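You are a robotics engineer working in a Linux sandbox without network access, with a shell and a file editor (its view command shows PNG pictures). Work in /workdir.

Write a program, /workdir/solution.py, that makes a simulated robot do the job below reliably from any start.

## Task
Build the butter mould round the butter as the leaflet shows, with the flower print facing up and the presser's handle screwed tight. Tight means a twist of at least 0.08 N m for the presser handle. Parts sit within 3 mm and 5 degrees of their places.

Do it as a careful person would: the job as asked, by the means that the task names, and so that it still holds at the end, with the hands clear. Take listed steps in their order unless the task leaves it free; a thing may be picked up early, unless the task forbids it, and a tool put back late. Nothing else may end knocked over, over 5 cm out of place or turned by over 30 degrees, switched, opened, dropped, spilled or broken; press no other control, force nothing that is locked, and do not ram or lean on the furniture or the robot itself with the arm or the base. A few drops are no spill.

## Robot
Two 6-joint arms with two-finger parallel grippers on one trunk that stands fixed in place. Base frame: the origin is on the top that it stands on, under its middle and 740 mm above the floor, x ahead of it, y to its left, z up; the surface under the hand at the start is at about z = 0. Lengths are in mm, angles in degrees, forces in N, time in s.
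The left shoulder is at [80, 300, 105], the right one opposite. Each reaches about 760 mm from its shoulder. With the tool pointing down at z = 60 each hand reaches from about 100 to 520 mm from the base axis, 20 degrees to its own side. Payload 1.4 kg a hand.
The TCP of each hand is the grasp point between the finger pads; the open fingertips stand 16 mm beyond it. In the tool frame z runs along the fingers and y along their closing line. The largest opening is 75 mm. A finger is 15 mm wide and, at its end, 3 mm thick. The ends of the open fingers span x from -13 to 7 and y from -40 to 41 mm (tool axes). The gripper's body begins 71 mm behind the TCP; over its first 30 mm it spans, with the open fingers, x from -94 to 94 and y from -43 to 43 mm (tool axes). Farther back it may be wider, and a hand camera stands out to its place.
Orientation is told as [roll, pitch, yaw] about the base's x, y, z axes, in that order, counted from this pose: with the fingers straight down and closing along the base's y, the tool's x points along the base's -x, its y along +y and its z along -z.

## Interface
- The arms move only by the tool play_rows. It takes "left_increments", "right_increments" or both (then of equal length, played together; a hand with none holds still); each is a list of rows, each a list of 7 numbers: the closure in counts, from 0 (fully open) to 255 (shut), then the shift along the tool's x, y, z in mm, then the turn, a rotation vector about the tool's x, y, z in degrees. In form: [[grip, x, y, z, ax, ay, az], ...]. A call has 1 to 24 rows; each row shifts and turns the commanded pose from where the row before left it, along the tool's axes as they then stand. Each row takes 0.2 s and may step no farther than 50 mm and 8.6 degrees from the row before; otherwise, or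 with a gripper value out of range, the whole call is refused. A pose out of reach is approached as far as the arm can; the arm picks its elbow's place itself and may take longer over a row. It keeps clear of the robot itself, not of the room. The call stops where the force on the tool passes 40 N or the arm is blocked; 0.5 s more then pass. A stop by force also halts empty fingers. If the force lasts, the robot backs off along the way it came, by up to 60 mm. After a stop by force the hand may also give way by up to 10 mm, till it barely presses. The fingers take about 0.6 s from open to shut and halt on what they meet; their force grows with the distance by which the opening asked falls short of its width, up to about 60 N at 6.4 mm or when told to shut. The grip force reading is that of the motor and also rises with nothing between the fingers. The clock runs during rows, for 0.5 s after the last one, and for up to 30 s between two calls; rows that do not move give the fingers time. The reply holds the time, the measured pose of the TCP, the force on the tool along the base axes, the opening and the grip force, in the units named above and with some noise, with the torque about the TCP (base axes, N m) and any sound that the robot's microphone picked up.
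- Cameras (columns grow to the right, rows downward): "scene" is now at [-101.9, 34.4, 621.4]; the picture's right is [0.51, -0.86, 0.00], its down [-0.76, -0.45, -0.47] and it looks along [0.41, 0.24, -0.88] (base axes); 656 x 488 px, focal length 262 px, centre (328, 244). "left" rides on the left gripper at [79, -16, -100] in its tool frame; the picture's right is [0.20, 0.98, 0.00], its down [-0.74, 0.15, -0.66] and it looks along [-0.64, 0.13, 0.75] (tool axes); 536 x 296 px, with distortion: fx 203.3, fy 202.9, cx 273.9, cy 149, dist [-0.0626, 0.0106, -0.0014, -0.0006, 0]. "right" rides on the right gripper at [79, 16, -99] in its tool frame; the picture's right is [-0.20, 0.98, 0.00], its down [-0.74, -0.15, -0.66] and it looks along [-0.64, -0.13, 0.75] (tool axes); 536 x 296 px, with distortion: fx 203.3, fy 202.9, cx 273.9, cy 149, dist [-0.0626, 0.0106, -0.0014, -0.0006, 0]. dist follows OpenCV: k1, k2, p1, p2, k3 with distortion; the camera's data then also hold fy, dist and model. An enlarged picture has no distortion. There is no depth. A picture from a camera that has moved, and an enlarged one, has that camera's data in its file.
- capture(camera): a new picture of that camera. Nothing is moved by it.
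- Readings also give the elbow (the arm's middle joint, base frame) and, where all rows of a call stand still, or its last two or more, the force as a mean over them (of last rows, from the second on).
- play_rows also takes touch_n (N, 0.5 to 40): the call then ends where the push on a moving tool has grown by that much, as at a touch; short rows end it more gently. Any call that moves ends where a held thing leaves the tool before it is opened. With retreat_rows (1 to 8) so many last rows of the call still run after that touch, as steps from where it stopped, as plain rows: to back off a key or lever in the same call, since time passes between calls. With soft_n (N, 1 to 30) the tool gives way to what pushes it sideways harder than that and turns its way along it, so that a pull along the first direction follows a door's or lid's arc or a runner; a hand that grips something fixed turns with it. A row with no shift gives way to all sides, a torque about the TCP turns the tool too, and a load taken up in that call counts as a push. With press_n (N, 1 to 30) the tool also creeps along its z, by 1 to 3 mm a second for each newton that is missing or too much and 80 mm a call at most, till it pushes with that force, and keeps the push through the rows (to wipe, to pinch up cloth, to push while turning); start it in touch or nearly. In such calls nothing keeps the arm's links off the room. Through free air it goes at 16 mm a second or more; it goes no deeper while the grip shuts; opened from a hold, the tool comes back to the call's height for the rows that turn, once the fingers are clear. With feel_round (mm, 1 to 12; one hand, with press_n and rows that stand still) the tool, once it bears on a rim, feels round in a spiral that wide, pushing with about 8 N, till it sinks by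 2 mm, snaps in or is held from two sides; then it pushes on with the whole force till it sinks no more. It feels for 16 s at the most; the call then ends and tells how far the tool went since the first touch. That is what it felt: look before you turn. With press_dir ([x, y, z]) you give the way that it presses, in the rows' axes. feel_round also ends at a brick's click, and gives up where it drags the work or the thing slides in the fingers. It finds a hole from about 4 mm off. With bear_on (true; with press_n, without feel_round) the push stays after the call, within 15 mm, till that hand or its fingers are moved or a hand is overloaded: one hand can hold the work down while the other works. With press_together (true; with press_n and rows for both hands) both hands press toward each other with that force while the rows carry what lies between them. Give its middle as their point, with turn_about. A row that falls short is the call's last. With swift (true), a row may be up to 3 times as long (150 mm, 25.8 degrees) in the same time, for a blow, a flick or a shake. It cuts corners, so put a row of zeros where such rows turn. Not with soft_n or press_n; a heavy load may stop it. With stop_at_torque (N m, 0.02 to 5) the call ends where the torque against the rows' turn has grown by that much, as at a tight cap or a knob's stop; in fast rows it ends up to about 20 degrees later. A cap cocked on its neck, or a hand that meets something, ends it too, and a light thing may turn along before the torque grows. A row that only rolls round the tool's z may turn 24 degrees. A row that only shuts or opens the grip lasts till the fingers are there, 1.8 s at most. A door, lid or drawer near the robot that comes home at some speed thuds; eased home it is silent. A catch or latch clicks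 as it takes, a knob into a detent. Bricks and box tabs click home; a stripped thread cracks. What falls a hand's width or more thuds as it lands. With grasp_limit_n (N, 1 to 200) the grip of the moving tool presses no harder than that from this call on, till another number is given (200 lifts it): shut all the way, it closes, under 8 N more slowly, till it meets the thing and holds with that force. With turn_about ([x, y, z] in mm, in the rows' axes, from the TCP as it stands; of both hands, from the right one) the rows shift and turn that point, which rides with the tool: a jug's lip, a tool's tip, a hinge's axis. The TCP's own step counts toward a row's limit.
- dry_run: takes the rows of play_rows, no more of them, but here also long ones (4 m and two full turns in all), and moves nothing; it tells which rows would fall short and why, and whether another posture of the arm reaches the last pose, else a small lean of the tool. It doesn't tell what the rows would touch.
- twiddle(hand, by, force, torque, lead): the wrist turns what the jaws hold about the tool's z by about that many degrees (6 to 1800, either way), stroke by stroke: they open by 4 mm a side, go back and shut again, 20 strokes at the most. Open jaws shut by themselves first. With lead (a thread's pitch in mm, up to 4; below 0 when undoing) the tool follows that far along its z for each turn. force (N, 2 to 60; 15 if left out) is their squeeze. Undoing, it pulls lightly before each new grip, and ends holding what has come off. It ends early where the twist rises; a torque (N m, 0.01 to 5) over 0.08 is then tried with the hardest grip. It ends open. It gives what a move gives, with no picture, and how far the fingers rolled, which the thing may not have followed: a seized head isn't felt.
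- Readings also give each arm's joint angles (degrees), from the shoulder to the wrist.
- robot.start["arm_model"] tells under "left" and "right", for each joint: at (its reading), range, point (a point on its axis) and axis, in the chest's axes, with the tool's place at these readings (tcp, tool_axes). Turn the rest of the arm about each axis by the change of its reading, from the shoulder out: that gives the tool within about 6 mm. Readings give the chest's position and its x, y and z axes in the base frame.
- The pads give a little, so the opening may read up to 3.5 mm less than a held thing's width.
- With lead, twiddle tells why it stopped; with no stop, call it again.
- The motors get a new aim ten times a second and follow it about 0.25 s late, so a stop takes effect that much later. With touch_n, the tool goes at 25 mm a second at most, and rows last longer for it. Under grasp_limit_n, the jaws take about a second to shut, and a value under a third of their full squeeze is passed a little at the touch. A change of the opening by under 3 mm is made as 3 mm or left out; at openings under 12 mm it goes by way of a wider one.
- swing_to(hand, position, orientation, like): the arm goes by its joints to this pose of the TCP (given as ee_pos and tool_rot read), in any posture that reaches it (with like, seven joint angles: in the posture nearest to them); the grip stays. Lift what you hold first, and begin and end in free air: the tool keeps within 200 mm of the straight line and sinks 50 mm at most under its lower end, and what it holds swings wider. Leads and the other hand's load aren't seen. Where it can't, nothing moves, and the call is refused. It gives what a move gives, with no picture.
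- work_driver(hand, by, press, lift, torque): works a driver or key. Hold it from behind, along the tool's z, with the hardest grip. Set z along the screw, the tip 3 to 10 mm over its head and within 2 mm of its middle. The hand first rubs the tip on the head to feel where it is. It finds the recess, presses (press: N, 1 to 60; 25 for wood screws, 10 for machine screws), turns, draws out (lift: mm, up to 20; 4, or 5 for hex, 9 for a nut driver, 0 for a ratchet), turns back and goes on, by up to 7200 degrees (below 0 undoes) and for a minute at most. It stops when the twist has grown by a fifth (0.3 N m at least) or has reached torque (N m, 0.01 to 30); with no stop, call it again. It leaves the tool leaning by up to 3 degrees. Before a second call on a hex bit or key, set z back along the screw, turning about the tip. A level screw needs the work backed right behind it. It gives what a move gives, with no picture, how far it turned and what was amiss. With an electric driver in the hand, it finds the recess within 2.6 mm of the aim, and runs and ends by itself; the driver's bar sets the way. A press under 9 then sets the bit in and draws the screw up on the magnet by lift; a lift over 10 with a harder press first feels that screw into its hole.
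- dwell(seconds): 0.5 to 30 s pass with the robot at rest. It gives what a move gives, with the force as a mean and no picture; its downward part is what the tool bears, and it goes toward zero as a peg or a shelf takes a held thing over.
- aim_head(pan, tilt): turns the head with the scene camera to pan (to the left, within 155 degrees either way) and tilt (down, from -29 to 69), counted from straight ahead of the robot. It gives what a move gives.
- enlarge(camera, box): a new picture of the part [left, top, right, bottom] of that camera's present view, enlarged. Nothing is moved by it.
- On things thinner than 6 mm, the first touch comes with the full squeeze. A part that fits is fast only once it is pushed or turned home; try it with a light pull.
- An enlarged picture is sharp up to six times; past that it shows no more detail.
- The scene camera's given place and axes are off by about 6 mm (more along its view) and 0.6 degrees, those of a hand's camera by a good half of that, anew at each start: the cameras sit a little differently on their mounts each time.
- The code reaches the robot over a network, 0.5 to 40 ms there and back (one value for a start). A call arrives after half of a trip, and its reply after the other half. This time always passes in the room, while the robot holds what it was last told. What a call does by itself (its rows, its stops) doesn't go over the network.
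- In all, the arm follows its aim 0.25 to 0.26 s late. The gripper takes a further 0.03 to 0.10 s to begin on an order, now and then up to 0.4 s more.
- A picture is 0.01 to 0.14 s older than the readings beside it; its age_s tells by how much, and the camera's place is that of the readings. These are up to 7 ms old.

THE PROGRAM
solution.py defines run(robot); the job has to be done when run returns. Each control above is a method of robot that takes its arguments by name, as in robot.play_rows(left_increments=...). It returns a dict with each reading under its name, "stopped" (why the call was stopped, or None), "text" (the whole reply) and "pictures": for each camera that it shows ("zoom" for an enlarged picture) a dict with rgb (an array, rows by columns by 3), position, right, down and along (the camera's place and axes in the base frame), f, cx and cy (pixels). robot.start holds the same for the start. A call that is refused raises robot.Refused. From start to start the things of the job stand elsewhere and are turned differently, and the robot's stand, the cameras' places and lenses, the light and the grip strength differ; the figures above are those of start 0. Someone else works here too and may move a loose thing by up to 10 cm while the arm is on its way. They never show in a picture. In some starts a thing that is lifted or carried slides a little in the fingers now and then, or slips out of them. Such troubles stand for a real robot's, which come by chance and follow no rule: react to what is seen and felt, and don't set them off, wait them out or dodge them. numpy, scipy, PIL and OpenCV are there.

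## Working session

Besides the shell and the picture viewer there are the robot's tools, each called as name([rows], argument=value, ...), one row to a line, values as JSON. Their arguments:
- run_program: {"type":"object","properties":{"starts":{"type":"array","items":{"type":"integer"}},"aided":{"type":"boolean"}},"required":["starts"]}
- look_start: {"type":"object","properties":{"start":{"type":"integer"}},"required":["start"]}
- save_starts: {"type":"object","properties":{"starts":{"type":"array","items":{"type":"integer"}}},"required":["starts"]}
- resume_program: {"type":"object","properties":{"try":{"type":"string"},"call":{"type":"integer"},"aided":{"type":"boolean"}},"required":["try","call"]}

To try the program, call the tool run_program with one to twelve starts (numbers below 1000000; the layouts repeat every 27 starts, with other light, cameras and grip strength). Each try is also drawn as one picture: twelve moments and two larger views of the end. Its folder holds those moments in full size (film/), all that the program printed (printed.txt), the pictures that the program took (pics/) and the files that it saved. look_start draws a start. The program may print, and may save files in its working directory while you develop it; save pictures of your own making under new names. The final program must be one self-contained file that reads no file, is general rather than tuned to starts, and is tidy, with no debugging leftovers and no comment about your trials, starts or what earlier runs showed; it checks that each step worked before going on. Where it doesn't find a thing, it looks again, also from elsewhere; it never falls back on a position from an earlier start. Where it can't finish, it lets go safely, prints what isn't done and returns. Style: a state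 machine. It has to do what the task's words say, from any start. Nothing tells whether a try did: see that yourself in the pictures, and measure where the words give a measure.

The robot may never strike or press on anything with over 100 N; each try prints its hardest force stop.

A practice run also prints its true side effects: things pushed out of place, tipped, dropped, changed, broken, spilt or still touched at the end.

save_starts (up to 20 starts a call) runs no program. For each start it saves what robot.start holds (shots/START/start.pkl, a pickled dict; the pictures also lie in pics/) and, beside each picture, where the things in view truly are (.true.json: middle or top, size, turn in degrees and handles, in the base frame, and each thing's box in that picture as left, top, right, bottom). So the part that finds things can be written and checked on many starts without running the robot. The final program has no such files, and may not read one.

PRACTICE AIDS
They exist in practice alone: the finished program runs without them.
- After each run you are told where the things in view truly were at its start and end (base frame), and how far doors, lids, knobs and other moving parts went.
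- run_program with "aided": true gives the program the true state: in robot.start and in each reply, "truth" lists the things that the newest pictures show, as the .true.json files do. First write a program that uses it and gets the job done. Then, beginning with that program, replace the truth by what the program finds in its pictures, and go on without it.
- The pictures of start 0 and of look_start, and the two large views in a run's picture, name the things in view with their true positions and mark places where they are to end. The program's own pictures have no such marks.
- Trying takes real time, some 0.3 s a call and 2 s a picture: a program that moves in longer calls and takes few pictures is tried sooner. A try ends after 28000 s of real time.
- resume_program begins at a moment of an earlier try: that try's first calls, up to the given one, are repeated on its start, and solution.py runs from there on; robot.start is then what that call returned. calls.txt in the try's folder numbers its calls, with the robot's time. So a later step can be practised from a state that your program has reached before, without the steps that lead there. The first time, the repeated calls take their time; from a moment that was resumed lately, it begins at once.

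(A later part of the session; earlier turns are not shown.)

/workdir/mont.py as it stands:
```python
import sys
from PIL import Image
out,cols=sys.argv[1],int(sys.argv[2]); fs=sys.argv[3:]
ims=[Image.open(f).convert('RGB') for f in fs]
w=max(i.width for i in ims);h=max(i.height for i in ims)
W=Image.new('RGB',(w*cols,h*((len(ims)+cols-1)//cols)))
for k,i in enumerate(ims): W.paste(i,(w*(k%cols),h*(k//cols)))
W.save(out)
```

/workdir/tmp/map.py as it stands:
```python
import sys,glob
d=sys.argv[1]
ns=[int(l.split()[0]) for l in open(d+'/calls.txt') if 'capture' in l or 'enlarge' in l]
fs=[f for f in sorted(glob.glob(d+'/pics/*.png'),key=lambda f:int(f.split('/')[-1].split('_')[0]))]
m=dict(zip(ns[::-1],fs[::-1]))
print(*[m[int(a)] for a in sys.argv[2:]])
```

run_program(starts=[333,329], aided=true)

```text
start 333: the program ran to its end; ended at 1411 s after 1110 calls; force stops 0; side effects: none; picture: runs/084_start333/film.png
truly, at the start (base frame, mm): butter mould base middle [420.0, -217.0, 18.0], turned -89.0 degrees; flower print plate middle [280.0, -700.0, 6.0], turned 57.0 degrees; chilled butter block middle [233.0, -198.0, 24.0], turned -69.0 degrees; grooved side board middle [200.0, 59.0, 46.0], turned -52.0 degrees; end board middle [156.0, -35.0, 42.0], turned 38.0 degrees; clamping yoke middle [418.0, 142.0, 21.0], turned -174.0 degrees; grooved side board middle [163.0, 31.0, 46.0], turned -52.0 degrees; end board middle [98.0, 40.0, 42.0], turned 38.0 degrees; clamping yoke middle [316.0, 124.0, 21.0], turned -6.0 degrees; presser plate middle [177.0, -556.0, 15.0], turned -69.0 degrees; presser handle middle [390.0, -689.0, 17.0], turned 26.0 degrees; butter saucer middle [346.0, -479.0, 6.0], turned -87.0 degrees; leaflet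 middle [649.0, -256.0, 133.0], turned -98.0 degrees; cream crock middle [567.0, 253.0, 97.0], turned -87.0 degrees; board rack middle [163.0, 31.0, 11.0], turned -52.0 degrees
truly, at the end (base frame, mm): butter mould base middle [420.0, -217.0, 18.0], turned -89.0 degrees; grooved side board middle [452.0, -216.0, 58.0], turned -89.0 degrees; end board middle [419.0, -155.0, 62.0], turned -89.0 degrees; clamping yoke middle [419.0, -134.0, 87.0], turned 91.0 degrees; grooved side board middle [388.0, -217.0, 58.0], turned 91.0 degrees; end board middle [422.0, -278.0, 62.0], turned -89.0 degrees; clamping yoke middle [422.0, -300.0, 87.0], turned -89.0 degrees; presser plate middle [420.0, -215.0, 103.0], turned -90.0 degrees; presser handle middle [420.0, -215.0, 131.0], turned -166.0 degrees
A step has not worked: the handle has come off the stud.
A step has not worked: the handle is not to be found.
A step has not worked: the handle is not to be found.
A step has not worked: the handle is not to be found.
A step has not worked: a part is nowhere in sight.
A step has not worked: the hands cannot bring the handle to its place.
A step has not worked: the hands cannot bring the handle to its place.
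A step has not worked: the hands cannot bring the handle to its place.
A step has not worked: the hands cannot bring the handle to its place.
A step has not worked: the hands cannot bring the handle to its place.
A step has not worked: the hands cannot bring the handle to its place.
A step has not worked: the hands cannot bring the handle to its place.
Not done: handle (the hands cannot bring the handle to its place).

start 329: the program ran to its end; ended at 1067 s after 792 calls; force stops 0; side effects: none; picture: runs/084_start329/film.png
truly, at the start (base frame, mm): butter mould base middle [335.0, -59.0, 18.0], turned -2.0 degrees; flower print plate middle [182.0, -191.0, 6.0], turned -172.0 degrees; chilled butter block middle [438.0, -198.0, 24.0], turned -33.0 degrees; grooved side board middle [275.0, 170.0, 46.0], turned -99.0 degrees; end board middle [177.0, 138.0, 42.0], turned -9.0 degrees; clamping yoke middle [416.0, 333.0, 21.0], turned -83.0 degrees; grooved side board middle [229.0, 177.0, 46.0], turned -99.0 degrees; end board middle [191.0, 231.0, 42.0], turned -9.0 degrees; clamping yoke middle [386.0, 213.0, 21.0], turned -170.0 degrees; presser plate middle [263.0, -444.0, 15.0], turned -2.0 degrees; presser handle middle [409.0, -402.0, 17.0], turned 73.0 degrees; butter saucer middle [367.0, -286.0, 6.0], turned -85.0 degrees; board rack middle [229.0, 177.0, 11.0], turned -99.0 degrees; cream crock middle [604.0, 412.0, 97.0], turned -89.0 degrees; leaflet middle [616.0, -154.0, 133.0], turned -92.0 degrees; milk setting bowl middle [611.0, -538.0, 42.0], turned -89.0 degrees
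truly, at the end (base frame, mm): butter mould base middle [335.0, -59.0, 18.0], turned -2.0 degrees; chilled butter block middle [334.0, -59.0, 64.0], turned -2.0 degrees; grooved side board middle [336.0, -27.0, 58.0], turned -2.0 degrees; end board middle [273.0, -58.0, 62.0], turned -2.0 degrees; clamping yoke middle [251.0, -56.0, 87.0], turned 178.0 degrees; grooved side board middle [333.0, -91.0, 58.0], turned 178.0 degrees; end board middle [395.0, -61.0, 62.0], turned -2.0 degrees; clamping yoke middle [417.0, -62.0, 87.0], turned 178.0 degrees; presser plate middle [333.0, -59.0, 103.0], turned -4.0 degrees; presser handle middle [333.0, -59.0, 130.0], turned 119.0 degrees
The mould is built and its handle is tight.
```

```bash
cd /workdir; cp final_v18.py solution.py; grep -n "SETBACK\|stroke\| regrip [0-9]\|RUMMAGE\|adopt" runs/084_start333/log.txt | cut -c1-220
```

```text
3546: 593   830 stroke 9.49 13 [ 3  8 10  7  6 10  7  6] [-2.2, -1.7, -1.3] 15.60 [ 0.16 -0.01  8.24]
3617: 600   839 regrip 8.97 lean 10.00 160.22 False [-0.44 -0.44 85.08 -0.07 -0.01 -1.5 ]
3636: 619   864 stroke 9.87 28 [9 7 7 8 6 5 6 4] [1.9, 0.9, 1.3] 16.00 [-0.22 -0.82  8.19]
3707: 626   872 regrip 7.99 lean 10.00 150.80 False [ 0.86  0.16 85.03 -0.1  -0.   -1.4 ]
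3727: 645   899 stroke 8.65 43 [ 6  8  5 12 11  7 10  9] [-1.2, -0.4, 0.2] 14.50 [-0.85 -0.35  6.41]
3798: 652   908 regrip 6.62 lean 10.00 151.19 False [ 0.96  0.5  85.03 -0.14  0.   -1.28]
3818: 673   937 stroke 9.09 58 [6 8 9 6 8 5 9 7] [-2.5, -0.5, -0.2] 14.70 [ 1.92 -1.34  6.52]
3889: 680   945 regrip 8.06 lean 10.00 150.68 False [ 1.88 -0.13 85.09 -0.14 -0.01  0.01]
3908: 701   974 stroke 10.28 73 [9 8 5 5 8 8 6 3] [0.9, -0.4, 1.4] 15.60 [-0.21  0.36  8.  ]
3979: 708   982 regrip 9.07 lean 10.00 149.75 False [ 1.29  0.4  85.02 -0.12 -0.02 -1.51]
3999: 729  1011 stroke 9.87 88 [8 7 7 8 8 1 6 4] [-2.1, -1.5, 0.9] 14.20 [-0.13  0.64  7.98]
4070: 736  1020 SETBACK the handle has come off the stud
4094: 744  1036 RUMMAGE handle 0 [ 420.46 -211.82  129.02]
4099: 750  1056 RUMMAGE handle 1 [ 478.93 -172.18   45.86]
4104: 755  1068 RUMMAGE handle 2 [ 477.68 -171.06   45.2 ]
4129: 757  1068 adopt handle 0.38 [0. 0. 0. 0. 0. 0. 0. 0. 0. 0. 0. 0.]
4130: 757  1068 SETBACK the handle is not to be found
4154: 765  1083 RUMMAGE handle 0 [178.   -33.19  39.11]
4159: 771  1104 RUMMAGE handle 1 [107.07  82.72  46.31]
4164: 776  1115 RUMMAGE handle 2 [ 23.05 187.58  17.5 ]
4192: 787  1147 adopt handle 0.08 [-40. -41. -41. -40. -44. -45. -45. -44. -30. -32. -32. -30.]
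4193: 787  1147 SETBACK the handle is not to be found
4217: 796  1164 RUMMAGE handle 0 [-166.65 -409.18   16.63]
4223: 804  1188 RUMMAGE handle 1 [-152.28 -455.6    22.05]
4248: 806  1188 adopt handle 0.29 [-25. -33. -33. -25.  -3.  -6.  -6.  -3. -28. -33. -33. -28.]
4249: 806  1188 SETBACK the handle is not to be found
4420: 938  1281 SETBACK a part is nowhere in sight
4620:1080  1396 SETBACK the hands cannot bring the handle to its place
4644:1085  1396 SETBACK the hands cannot bring the handle to its place
4668:1090  1396 SETBACK the hands cannot bring the handle to its place
4692:1095  1396 SETBACK the hands cannot bring the handle to its place
4716:1100  1396 SETBACK the hands cannot bring the handle to its place
4740:1105  1396 SETBACK the hands cannot bring the handle to its place
4764:1110  1396 SETBACK the hands cannot bring the handle to its place
```

```bash
cd /workdir; sed -n '3727,4135p' runs/084_start333/log.txt | grep "handle\|ERR\|TRUTH\|regain\|REGAIN\|whole\|presser\| base \|stroke\|regrip" | cut -c1-170
```

```text
 645   899 stroke 8.65 43 [ 6  8  5 12 11  7 10  9] [-1.2, -0.4, 0.2] 14.50 [-0.85 -0.35  6.41]
 647   901  TRUTH presser(419,-216,103 y-90 t0)
 647   901 == regrip handle
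 652   908   whole [0.88 0.85 0.91 0.88 0.67 0.65]
 652   908  note r base 0.93 0.91 23 0.19 [ 0.02  0.62  0.11  0.07 -0.01  0.05] True
 652   908  note r base 0.95 0.94 45 0.14 [-0.07  0.07 -0.19  0.01  0.03  0.07] True
 652   908  note s base 0.83 0.81 101 0.09 [ 0.03 -0.06  0.    0.01 -0.   -0.02] True
 652   908  note r presser 0.92 0.92 23 1.71 [ 1.45  0.56 -0.01 -0.03  0.06 -1.25] True
 652   908  note r presser 0.93 0.92 23 0.11 [-0.04  0.02  0.12 -0.02  0.02  0.06] True
 652   908  note s presser 0.84 0.81 41 0.60 [-0.31 -0.05  0.03 -0.21 -0.04 -0.11] True
 652   908  no mishap presser [0.83] [ 0.99  0.49  0.05 -0.22 -0.01 -1.27]
 652   908  note r handle 0.60 0.52 25 1.06 [-0.04 -0.11 -1.38  0.4  -0.22  0.  ] True
 652   908  note r handle 0.75 0.75 50 1.07 [-0.1  -0.04 -0.67  0.17  0.27 -0.01] True
 652   908  note s handle 0.47 0.34 16 0.06 [-0.    0.03 -0.08  0.02  0.12 -0.01] True
 652   908   ERR regrip handle [-0.06 -0.64  0.16] tilt 0.35 0
 652   908 regrip 6.62 lean 10.00 151.19 False [ 0.96  0.5  85.03 -0.14  0.   -1.28]
 656   920  TRUTH presser(418,-216,103 y-89 t0) handle(418,-216,135 y-78 t0)
 656   920 == screw handle
 657   922  TRUTH handle(418,-216,135 y-79 t1)
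 658   922  TRUTH presser(418,-216,103 y-89 t1)
 659   923  TRUTH presser(419,-216,103 y-90 t1) handle(418,-216,136 y-88 t1)
 660   924  TRUTH handle(418,-216,135 y-98 t1)
 661   925  TRUTH handle(418,-216,135 y-108 t1)
 662   926  TRUTH side(388,-218,58 y91 t2) handle(418,-216,135 y-118 t1)
 663   927  TRUTH handle(418,-216,135 y-128 t1)
 664   928  TRUTH handle(418,-216,135 y-138 t1)
 665   929  TRUTH presser(419,-216,102 y-91 t1) handle(419,-216,135 y-149 t1)
 666   930  TRUTH presser(419,-216,103 y-91 t1) handle(419,-216,135 y-159 t1)
 667   931  TRUTH end(419,-155,62 y-89 t0) side(388,-218,58 y91 t1) presser(419,-216,103 y-90 t0) handle(419,-216,134 y-168 t1)
 668   932  TRUTH presser(420,-216,102 y-90 t0) handle(420,-215,134 y-179 t0)
 669   933  TRUTH yoke(418,-134,87 y91 t0) presser(420,-215,102 y-90 t0) handle(420,-215,134 y171 t0)
 670   934  TRUTH handle(420,-215,134 y161 t0)
 671   935  TRUTH handle(420,-215,134 y152 t0)
 672   936  TRUTH handle(420,-215,134 y141 t0)
 673   937  TRUTH end(422,-279,62 y-89 t0) presser(421,-215,102 y-89 t0) handle(421,-215,134 y132 t0)
 673   937 stroke 9.09 58 [6 8 9 6 8 5 9 7] [-2.5, -0.5, -0.2] 14.70 [ 1.92 -1.34  6.52]
 674   938  TRUTH yoke(420,-134,87 y91 t0) side(389,-218,58 y91 t0) yoke(423,-300,87 y-89 t0) presser(420,-215,103 y-89 t0) handle(420,-215,134 y132 t0)
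 675   938 == regrip handle
 680   945   whole [0.77 0.63 0.73 0.54 0.6  0.58]
 680   945  note r base 0.91 0.90 25 0.25 [ 0.06  0.63 -0.28  0.08 -0.02  0.05] True
 680   945  note r base 0.94 0.93 42 0.07 [-0.06  0.01 -0.19  0.    0.02  0.04] True
 680   945  note s base 0.82 0.80 93 0.08 [-0.01 -0.06  0.    0.01 -0.   -0.02] True
 680   945  note r presser 0.68 0.47 32 1.99 [ 2.21 -0.12  0.03 -0.01  0.12 -0.06] True
 680   945  note r presser 0.90 0.87 24 0.19 [-0.04  0.04  0.14 -0.02  0.02  0.13] True
 680   945  note s presser 0.80 0.77 42 0.31 [-0.14 -0.09  0.04 -0.13 -0.06 -0.09] True
 680   945  no mishap presser [0.8] [ 1.84 -0.19  0.08 -0.15 -0.01 -0.01]
 680   945  note r handle 0.48 0.46 26 0.26 [-0.01  0.01 -0.77 -0.03 -0.09  0.  ] True
 680   945  note r handle 0.42 0.36 51 0.26 [ 0.04  0.02 -0.34  0.2   0.05  0.  ] True
 680   945  note s handle 0.29 0.19 13 0.01 [-0.01  0.01 -0.02  0.01  0.05 -0.  ] False
 680   945   ERR regrip handle [-0.13 -0.02  2.65] tilt 0.09 0
 680   945 regrip 8.06 lean 10.00 150.68 False [ 1.88 -0.13 85.09 -0.14 -0.01  0.01]
 684   957  TRUTH handle(420,-215,134 y131 t0)
 684   957 == screw handle
 685   958  TRUTH presser(420,-215,102 y-89 t0)
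 687   960  TRUTH presser(420,-215,103 y-89 t0) handle(420,-215,134 y122 t0)
 688   961  TRUTH side(388,-218,58 y91 t0) presser(420,-215,103 y-90 t0) handle(420,-215,134 y112 t0)
 689   962  TRUTH yoke(419,-134,87 y91 t0) side(388,-218,58 y91 t1) yoke(422,-300,87 y-89 t0) handle(420,-215,134 y102 t0)
 690   963  TRUTH handle(420,-215,134 y92 t0)
 691   964  TRUTH yoke(418,-134,87 y91 t0) yoke(421,-300,87 y-89 t0) presser(419,-215,103 y-91 t0) handle(419,-215,134 y82 t0)
 692   965  TRUTH side(387,-218,58 y91 t2) presser(419,-215,103 y-90 t0) handle(419,-215,133 y72 t0)
 693   966  TRUTH presser(419,-215,102 y-90 t0) handle(419,-215,133 y62 t0)
 694   967  TRUTH presser(419,-216,103 y-91 t0) handle(419,-216,133 y52 t0)
 695   968  TRUTH side(388,-217,58 y91 t1) handle(419,-216,133 y42 t0)
 696   969  TRUTH end(422,-278,62 y-89 t0) presser(420,-216,102 y-91 t0) handle(420,-216,133 y32 t0)
 697   970  TRUTH handle(420,-216,133 y22 t0)
 698   970  TRUTH presser(419,-216,102 y-91 t0) handle(419,-216,133 y12 t0)
 699   972  TRUTH presser(419,-216,103 y-91 t0) handle(419,-216,133 y2 t0)
 700   972  TRUTH presser(419,-215,103 y-91 t0) handle(419,-215,133 y-8 t0)
 701   974  TRUTH presser(419,-215,102 y-91 t0) handle(419,-215,133 y-18 t0)
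 701   974 stroke 10.28 73 [9 8 5 5 8 8 6 3] [0.9, -0.4, 1.4] 15.60 [-0.21  0.36  8.  ]
 703   975  TRUTH presser(419,-215,103 y-91 t0)
 703   975 == regrip handle
 708   982   whole [0.78 0.67 0.77 0.65 0.6  0.53]
 708   982  note r base 0.90 0.88 29 0.19 [ 0.01  0.56 -0.12  0.07 -0.    0.07] True
 708   982  note r base 0.94 0.93 44 0.16 [-0.05  0.06 -0.17  0.01  0.02  0.07] True
 708   982  note s base 0.83 0.82 93 0.08 [-0.06  0.01 -0.    0.01  0.   -0.02] True
 708   982  note r presser 0.91 0.92 24 2.12 [ 1.65  0.49 -0.02 -0.02  0.06 -1.44] True
 708   982  note r presser 0.93 0.90 23 0.06 [-0.03  0.    0.1  -0.01  0.02  0.01] True
 708   982  note s presser 0.80 0.75 43 0.39 [-0.18 -0.03  0.01 -0.2  -0.03 -0.1 ] True
 708   982  no mishap presser [0.81] [ 1.27  0.42  0.04 -0.21 -0.   -1.51]
 708   982  note r handle 0.40 0.40 26 0.44 [-0.05 -0.09 -0.73  0.37 -0.22  0.  ] True
 708   982  note r handle 0.36 0.32 51 0.82 [-0.   -0.06 -0.56  0.26 -0.03  0.  ] True
 708   982  note s handle 0.20 0.18 12 0.01 [-0.03  0.01  0.01  0.   -0.01 -0.  ] False
 708   982   ERR regrip handle [-0.88 -0.75  4.59] tilt 0.48 0
 708   982 regrip 9.07 lean 10.00 149.75 False [ 1.29  0.4  85.02 -0.12 -0.02 -1.51]
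 712   994  TRUTH presser(418,-215,103 y-89 t0) handle(417,-215,133 y-17 t0)
 712   994 == screw handle
 713   996  TRUTH presser(418,-215,102 y-89 t0)
 714   997  TRUTH handle(418,-215,132 y-17 t0)
 715   998  TRUTH handle(418,-215,132 y-27 t0)
 716   998  TRUTH handle(418,-215,132 y-37 t0)
 717   999  TRUTH handle(418,-215,132 y-47 t0)
 718  1000  TRUTH handle(418,-215,132 y-56 t0)
 719  1001  TRUTH handle(418,-215,132 y-66 t0)
 720  1002  TRUTH handle(418,-215,132 y-76 t0)
 721  1003  TRUTH yoke(419,-134,87 y91 t0) yoke(422,-300,87 y-89 t0) presser(419,-215,102 y-89 t0) handle(419,-215,132 y-86 t0)
 722  1004  TRUTH handle(419,-215,132 y-96 t0)
 723  1005  TRUTH handle(419,-215,132 y-106 t0)
 724  1006  TRUTH presser(419,-215,102 y-90 t0) handle(419,-215,131 y-116 t0)
 725  1007  TRUTH handle(419,-215,131 y-126 t0)
 726  1008  TRUTH presser(420,-215,102 y-90 t0) handle(420,-215,131 y-136 t0)
 727  1009  TRUTH handle(420,-215,131 y-146 t0)
 728  1010  TRUTH handle(420,-215,131 y-156 t0)
 729  1011  TRUTH handle(420,-215,131 y-166 t0)
 729  1011 stroke 9.87 88 [8 7 7 8 8 1 6 4] [-2.1, -1.5, 0.9] 14.20 [-0.13  0.64  7.98]
 731  1013  TRUTH presser(420,-215,103 y-90 t0)
 731  1013 == regrip handle
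 736  1020   whole [0.88 0.86 0.91 0.85 0.68 0.64]
 736  1020  note r base 0.91 0.89 32 0.28 [ 0.02  0.57  0.33  0.06 -0.01  0.09] True
 736  1020  note r base 0.94 0.93 45 0.01 [ 0.02 -0.01 -0.05 -0.   -0.01  0.03] True
 736  1020  note s base 0.83 0.82 94 0.10 [-0.05 -0.05  0.01  0.01  0.   -0.02] True
 736  1020  note r presser 0.91 0.91 23 1.99 [ 1.77  0.37 -0.   -0.02  0.07 -1.21] True
 736  1020  note r presser 0.91 0.90 23 0.09 [-0.04  0.02  0.11 -0.02  0.03  0.05] True
 736  1020  note s presser 0.82 0.77 44 0.36 [-0.17 -0.08  0.04 -0.17 -0.03 -0.11] True
 736  1020  no mishap presser [0.81] [ 1.43  0.29  0.06 -0.19  0.01 -1.25]
 736  1020  note r handle 0.39 0.40 26 0.13 [-0.03 -0.04 -0.42  0.18 -0.13  0.  ] True
 736  1020  note r handle 0.32 0.30 50 0.28 [-0.03 -0.07  0.07  0.27 -0.07 -0.  ] False
 736  1020  note s handle 0.15 0.15 16 0.00 [-0.02  0.01 -0.    0.   -0.   -0.  ] False
 736  1020   ERR regrip handle [-0.65  0.35  7.02] tilt 0.18 0
 736  1020 SETBACK the handle has come off the stud
 736  1020 == recover handle
 737  1027 == survey handle
 741  1036  note s base 0.79 0.75 153 0.08 [-0.12  0.22  0.01 -0.01 -0.    0.  ] True
 741  1036   whole [0.8  0.76]
 741  1036  no mishap base [0.7] [-0.12  0.22  0.   -0.   -0.    0.  ]
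 743  1036  note s presser 0.59 0.56 68 0.30 [ 0.1  -0.15  0.03 -0.08 -0.02 -0.02] True
 743  1036  note s presser 0.60 0.57 69 0.03 [ 0.17 -0.27  0.14 -0.45 -0.11  0.01] True
 743  1036  note s presser 0.60 0.57 69 0.03 [ 0.17 -0.27  0.14 -0.45 -0.11  0.01] True
 743  1036  no mishap presser [0.54 0.39 0.39] [ 0.05 -0.07  0.02 -0.07 -0.02 -0.02]
 743  1036   off presser [ 1.47  0.23  0.07 -0.24 -0.02 -1.27]
 743  1036 == choose handle
 743  1036 == rummage handle
 744  1036 RUMMAGE handle 0 [ 420.46 -211.82  129.02]
 748  1053  note r base 0.62 0.62 189 1.62 [ 0.64 -0.78 -1.17 -0.05  0.04  0.14] True
 750  1056  note r base 0.58 0.58 189 0.90 [-1.08  0.15 -0.54  0.04  0.1  -0.09] True
 750  1056 RUMMAGE handle 1 [ 478.93 -172.18   45.86]
 753  1064  note r base 0.60 0.55 251 0.84 [ 1.03 -0.11 -0.48  0.01 -0.1   0.06] True
 755  1068  note r base 0.61 0.59 232 4.06 [-1.81 -0.14  0.41 -0.01  0.09 -0.12] True
 755  1068 RUMMAGE handle 2 [ 477.68 -171.06   45.2 ]
 757  1068  note r handle 0.00 0.00 0 0.00 [0. 0. 0. 0. 0. 0.] False
 757  1068  note r handle 0.00 0.00 0 0.00 [0. 0. 0. 0. 0. 0.] False
 757  1068  note r handle 0.00 0.00 0 0.00 [0. 0. 0. 0. 0. 0.] False
 757  1068  note r handle 0.00 0.00 0 0.00 [0. 0. 0. 0. 0. 0.] False
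 757  1068  note r handle 0.00 0.00 0 0.00 [0. 0. 0. 0. 0. 0.] False
 757  1068  note r handle 0.00 0.00 0 0.00 [0. 0. 0. 0. 0. 0.] False
 757  1068  note r handle 0.00 0.00 0 0.00 [0. 0. 0. 0. 0. 0.] False
 757  1068  note r handle 0.00 0.00 0 0.00 [0. 0. 0. 0. 0. 0.] False
 757  1068  note r handle 0.00 0.00 0 0.00 [0. 0. 0. 0. 0. 0.] False
 757  1068  note r handle 0.00 0.00 0 0.00 [0. 0. 0. 0. 0. 0.] False
 757  1068  note r handle 0.00 0.00 0 0.00 [0. 0. 0. 0. 0. 0.] False
 757  1068  note r handle 0.00 0.00 0 0.00 [0. 0. 0. 0. 0. 0.] False
 757  1068  note r handle 0.00 0.00 0 0.00 [0. 0. 0. 0. 0. 0.] False
 757  1068  note r handle 0.00 0.00 0 0.00 [0. 0. 0. 0. 0. 0.] False
 757  1068  note r handle 0.00 0.00 0 0.00 [0. 0. 0. 0. 0. 0.] False
 757  1068  note r handle 0.00 0.00 0 0.00 [0. 0. 0. 0. 0. 0.] False
 757  1068  note r handle 0.00 0.00 0 0.00 [0. 0. 0. 0. 0. 0.] False
 757  1068  note r handle 0.00 0.00 0 0.00 [0. 0. 0. 0. 0. 0.] False
 757  1068  note r handle 0.00 0.00 0 0.00 [0. 0. 0. 0. 0. 0.] False
 757  1068  note r handle 0.00 0.00 0 0.00 [0. 0. 0. 0. 0. 0.] False
 757  1068  note r handle 0.00 0.00 0 0.00 [0. 0. 0. 0. 0. 0.] False
 757  1068  note r handle 0.00 0.00 0 0.00 [0. 0. 0. 0. 0. 0.] False
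 757  1068  note r handle 0.00 0.00 0 0.00 [0. 0. 0. 0. 0. 0.] False
 757  1068  note r handle 0.00 0.00 0 0.00 [0. 0. 0. 0. 0. 0.] False
 757  1068 adopt handle 0.38 [0. 0. 0. 0. 0. 0. 0. 0. 0. 0. 0. 0.]
 757  1068 SETBACK the handle is not to be found
 757  1068 == recover handle
 758  1075 == survey handle
 762  1083  note s base 0.79 0.74 143 0.03 [-0.05  0.11  0.01 -0.01  0.    0.  ] True
 762  1083   whole [0.8  0.76]
```

```bash
cd /workdir; ls runs/084_start333/ov | tail -22 | tr '\n' ' '; cd runs/084_start333/ov; python3 /workdir/mont.py /workdir/tmp/m.png 2 0651.jpg 0679.jpg 0707.jpg 0735.jpg; cat /workdir/src/world.py
```

```text
0577.jpg 0598.jpg 0599.jpg 0600.jpg 0624.jpg 0625.jpg 0626.jpg 0650.jpg 0651.jpg 0652.jpg 0678.jpg 0679.jpg 0680.jpg 0706.jpg 0707.jpg 0708.jpg 0734.jpg 0735.jpg 0736.jpg 0757.jpg 0787.jpg 0806.jpg 

# ---------------------------------------------------------------- what is known of arms, cameras and things

Sighting = namedtuple("Sighting", "support weakest amount move surprise H before after")
UNSHARP = spread([0.12, 0.12, 0.12, 0.08, 0.08, 0.08])
SLACK = np.array([1.2, 1.2, 1.2, 0.3, 0.3, 0.3])


def kind_of(name):
    return name.split()[0]


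class World:
    """A tree of poses, each in its parent's axes, that one Kalman filter estimates together."""

    def __init__(self, arms, start):
        self.arms, self.value, self.parent, self.slot = arms, {}, {}, {}
        self.cov = np.zeros((0, 0))
        self.seen_at = {side: arm.q for side, arm in arms.items()}
        self.put("head", np.eye(4), spread(np.zeros(6)))
        self.put("scene camera", np.eye(4), spread([4, 4, 8, 0.45, 0.45, 0.45]), "head")
        for side in arms:
            self.add_arm(side, inv(tool_pose(start, side)) @ camera_pose(start["pictures"][side]))
        self.first_cov = self.cov.copy()

    def add_arm(self, side, lens):
        """Joints read off by some degrees, in such a way that the tool's position reads about true where it starts."""
        self.put(side + " stand", np.eye(4), spread([4, 4, 4, 0.2, 0.2, 0.1], pose(None, MOUNT[side])))
        self.put(side + " joints", np.zeros(6), spread([1, 1, 1, 4, 2, 3.5]), side + " stand")
        self.put(side, np.eye(4), spread(SLACK), side + " joints")
        self.put(side + " camera", lens, spread([3, 3, 5, 0.35, 0.35, 0.35]), side)
        q, mix = self.arms[side].q, np.eye(len(self.cov))
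        mix[self.slot[side + " stand"], self.slot[side + " joints"]][:3] = (forward(side, q) - forward(side, q + np.eye(6)))[:, :3, 3].T
        self.cov = mix @ self.cov @ mix.T

    def put(self, name, value, cov, parent=None):
        if name not in self.slot:
            self.slot[name] = slice(len(self.cov), len(self.cov) + 6)
            self.cov = np.pad(self.cov, (0, 6))
        at = self.slot[name]
        self.cov[at], self.cov[:, at] = 0, 0
        self.cov[at, at], self.value[name], self.parent[name] = cov, value, parent

    def loosen(self, name, cov):
        self.cov[self.slot[name], self.slot[name]] += cov

    def unsettle(self, side):
        """Doubt an arm's readings as much as at the start."""
        at = slice(self.slot[side + " stand"].start, self.slot[side + " joints"].stop)
        self.cov[at, at] += self.first_cov[at, at]

    def saved(self):
        return self.value.copy(), self.parent.copy(), self.cov.copy(), self.seen_at.copy()

    def restore(self, saved):
        self.value, self.parent, cov, self.seen_at = (part.copy() for part in saved)
        self.cov = np.pad(cov, (0, len(self.cov) - len(cov)))

    def forget(self, name):
        for child in self.children(name):
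            self.forget(child)
        self.value.pop(name, None)

    def children(self, name):
        return [n for n in self.value if self.parent[n] == name]

    def things(self):
        return [n for n in self.value if kind_of(n) in BULK]

    def drift(self, side):
        """The part of an arm's error that its joint offsets miss changes as the arm moves."""
        travel = np.linalg.norm(self.arms[side].q - self.seen_at[side])
        if travel > 0.15:
            kept, at = np.exp(-travel / 90 - 0.02), self.slot[side]
            self.value[side] = twist(untwist(self.value[side]) * kept)
            self.cov[at] *= kept
            self.cov[:, at] *= kept
            self.loosen(side, spread(SLACK) * (1 - kept ** 2))
            self.seen_at[side] = self.arms[side].q

    def local(self, name):
        if name.endswith("joints"):
            return forward(kind_of(name), self.arms[kind_of(name)].q + self.value[name])
        if name in self.arms:
            self.drift(name)
        return self.value[name]

    def pose(self, name):
        return np.eye(4) if name is None else self.pose(self.parent[name]) @ self.local(name)

    def leverage(self, name):
        """How a small change of each estimate moves this frame, in its own axes."""
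        if name is None:
            return np.zeros((6, len(self.cov)))
        back, own = inv(self.local(name)), np.eye(6)
        if name.endswith("joints"):
            side = kind_of(name)
            own = np.array([untwist(back @ T) * 100 for T in forward(side, self.arms[side].q + self.value[name] + own / 100)]).T
        H = adjoint(back) @ self.leverage(self.parent[name])
        H[:, self.slot[name]] += own
        return H

    def joints_for(self, side, T):
        """The joint readings at which the tool truly has this pose, or these."""
        return inverse(side, inv(self.value[side + " stand"]) @ T @ inv(self.local(side))) - self.value[side + " joints"]

    def tool_at(self, side, q):
        return self.value[side + " stand"] @ forward(side, q + self.value[side + " joints"]) @ self.local(side)

    def leeway(self, side, q, daring=0.0):
        """Degrees to the nearest end of a joint's range, as read or in truth, or to where the hand may fold back on to the upper arm."""
        true = q + self.value[side + " joints"]
        fold = 166 + daring - 11 * np.cos(np.radians(q[..., 5])) - 0.35 * q[..., 3] - q[..., 2]
        return np.minimum(np.minimum(np.minimum(q, true) - LOW, HIGH - np.maximum(q, true)).min(-1), fold)

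    def shape(self, name):
        return make_hand(self.arms[name].reading("opening")) if name in self.arms else SHAPES[kind_of(name)]

    def limbs(self):
        """Boxes round the mast and the arms, down to the hands' motors and cameras."""
        boxes = [(MAST, (-22, 22, -22, 22, 0, 550))]
        for side, arm in self.arms.items():
            upper, fore, link, tool = (self.value[side + " stand"] @ T for T in frames(side, arm.q + self.value[side + " joints"]))
            bracket = tool @ turn("z", -11.4 * np.sign(MOUNT[side][1]))
            boxes += [(shift(*MOUNT[side]) @ turn("z", arm.q[0]), (-42, 60, -42, 42, -105, 38)), (upper, (-34, 34, -34, 34, 0, UPPER)),
                      (upper, (-45, 50, -50, 50, UPPER - 70, UPPER + 45)), (fore, (-75, 40, -45, 45, 0, FORE + 35)),
                      (link, (-100, 45, -45, 45, -30, LINK + 35)), (tool, (-80, -8, -36, 36, -200, -85)),
                      (bracket, (-8, 80, -9, 9, -120, -98)), (bracket, (70, 104, -16, 16, -126, -90))]
        return boxes

    def limb_corners(self):
        return [apply(T, grid(*np.reshape(box, (3, 2)))) for T, box in self.limbs()]

    def surroundings(self, view, leaving):
        """All that may hide a thing in this view or lie behind it."""
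        names = [n for n in [*self.things(), *self.arms] if n not in leaving]
        shapes = [self.shape(n).moved(self.pose(n)) for n in names]
        if view.camera == "scene camera":
            shapes += [Shape().solid(box_planes(box), "hand").moved(T) for T, box in self.limbs()]
        return Shape.joined(shapes)

    def sight(self, view, name, tries=3, along=()):
        """Fit a thing, and others along with it as one piece, to a picture, without believing it yet."""
        view.T, T = self.pose(view.camera), self.pose(name)
        H = self.leverage(name) - adjoint(inv(T) @ view.T) @ self.leverage(view.camera)
        before = H @ self.cov @ H.T + UNSHARP
        shape = Shape.joined([self.shape(name), *(self.shape(n).moved(inv(T) @ self.pose(n)) for n in along)])
        found = fit(shape, T, before, view, self.surroundings(view, [name, *along]), tries)
        move = untwist(inv(T) @ found.T)
        return Sighting(found.support, found.weakest, found.amount, move, move @ np.linalg.solve(before, move), H, before, found.cov)

    def believe(self, s):
        gain = np.linalg.solve(s.before, s.H @ self.cov).T
        self.cov -= gain @ (s.before - s.after) @ gain.T
        self.cov = (self.cov + self.cov.T) / 2
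        change = gain @ s.move
        for name, value in self.value.items():
            step = change[self.slot[name]]
            self.value[name] = value + step if name.endswith("joints") else value @ twist(step)
```

View /workdir/tmp/m.png

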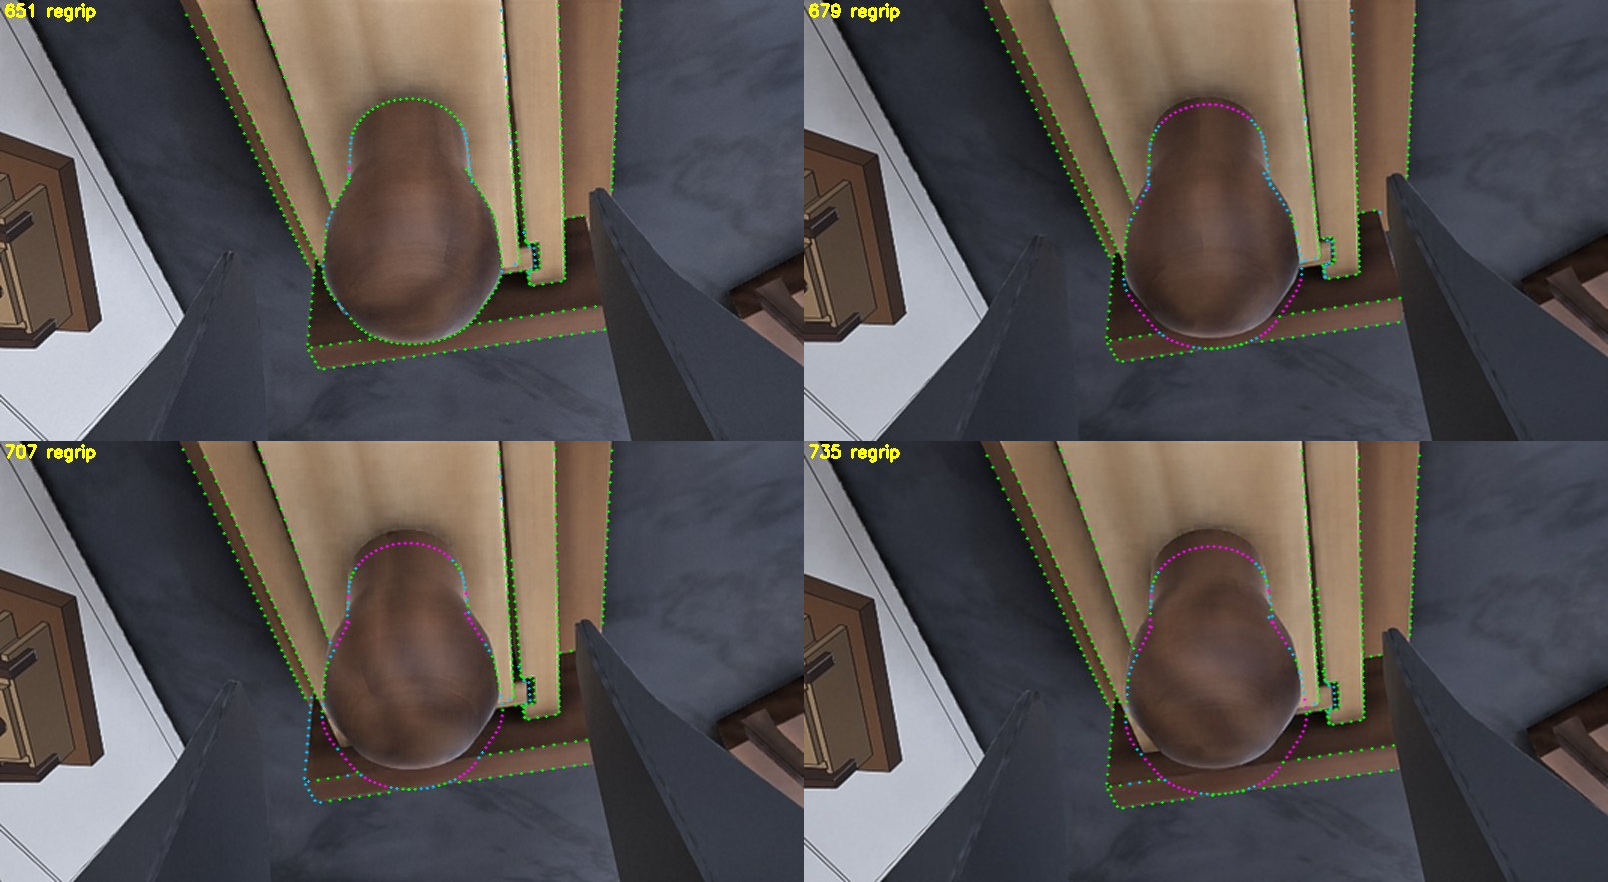

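```bash
cd /workdir; python3 mont.py tmp/m.png 3 $(python3 tmp/map.py runs/084_start333 744 748 750 753 755 743); sed -n '288,305p' src/job.py; grep -n "def lookout" -A22 src/plan.py
```

```text
        trace("grasp", off, arm.reading("opening"), arm.reading("finger_force"))
        if not self.gripping():
            arm.open(leg.grip.width + leg.grip.slack)
            raise Setback(f"the fingers missed the {leg.name}")
        lift, on_stud = max(entry_of(world, leg.name) + CLEAR, 20), world.parent[leg.name] == "presser"
        nominal = inv(leg.spin @ leg.grip.T)
        doubt = [1.5, 0.5, 1.5, 4, 4, 4] if kind == "handle" else [1.2, 0.3, 1.2, 0.6, 1.5, 0.6]
        world.put(leg.name, twist(off * [1, 0, 1, 0, 1, 0]) @ nominal, spread(doubt, inv(nominal)), leg.side)
        if on_stud:
            return self.screw
        arm.follow([self.pick_posture(h) for h in np.linspace(2, lift, 4)], 0.25)
        return self.carry

    def straighten(self):
        """A side board that leans in its slot is drawn upright by closing the fingers lightly round where it belongs."""
        leg, world, arm = self.leg, self.world, self.arm
        self.source = self.target()
        arm.open(50)
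232:def lookout(world, sides, place, aside):
233-    """The arm, and its joint readings, whose camera best sees this place from above."""
234-    options = []
235-    for side in sides:
236-        heading = np.degrees(np.arctan2(*(place - MOUNT[side])[1::-1]))
237-        qs = np.array(list(itertools.product(heading + np.arange(-30, 31, 10), range(-40, 55, 5), range(45, 135, 5), (76, 82), [0], [0])))
238-        miss = np.linalg.norm(apply(world.tool_at(side, qs), [[-30, aside, 170]])[:, 0] - place, axis=1)
239-        miss += 1e3 * ((Room(world).clearance(side, qs, hand_balls(side, 75)).min(1) < 20) | (world.leeway(side, qs) < 2))
240-        miss += 3 * np.maximum(150 - world.tool_at(side, qs)[:, 2, 3], 0)
241-        options.append((miss.min(), side, qs[miss.argmin()]))
242-    return min(options)[1:]
243-
244-
245-def about(axis, degrees):
246-    return shift(*axis) @ turn("z", degrees) @ shift(*-axis)
247-
248-
249-def screw_sweep(world, side, tools, axis, margin=3):
250-    """How many degrees the tool can be turned clockwise round an upright axis."""
251-    fine = world.leeway(side, world.joints_for(side, about(axis, -np.arange(0, 141, 10)) @ tools[..., None, :, :])) > margin
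252-    return 10 * np.cumprod(fine, -1).sum(-1) - 10
253-
254-
```

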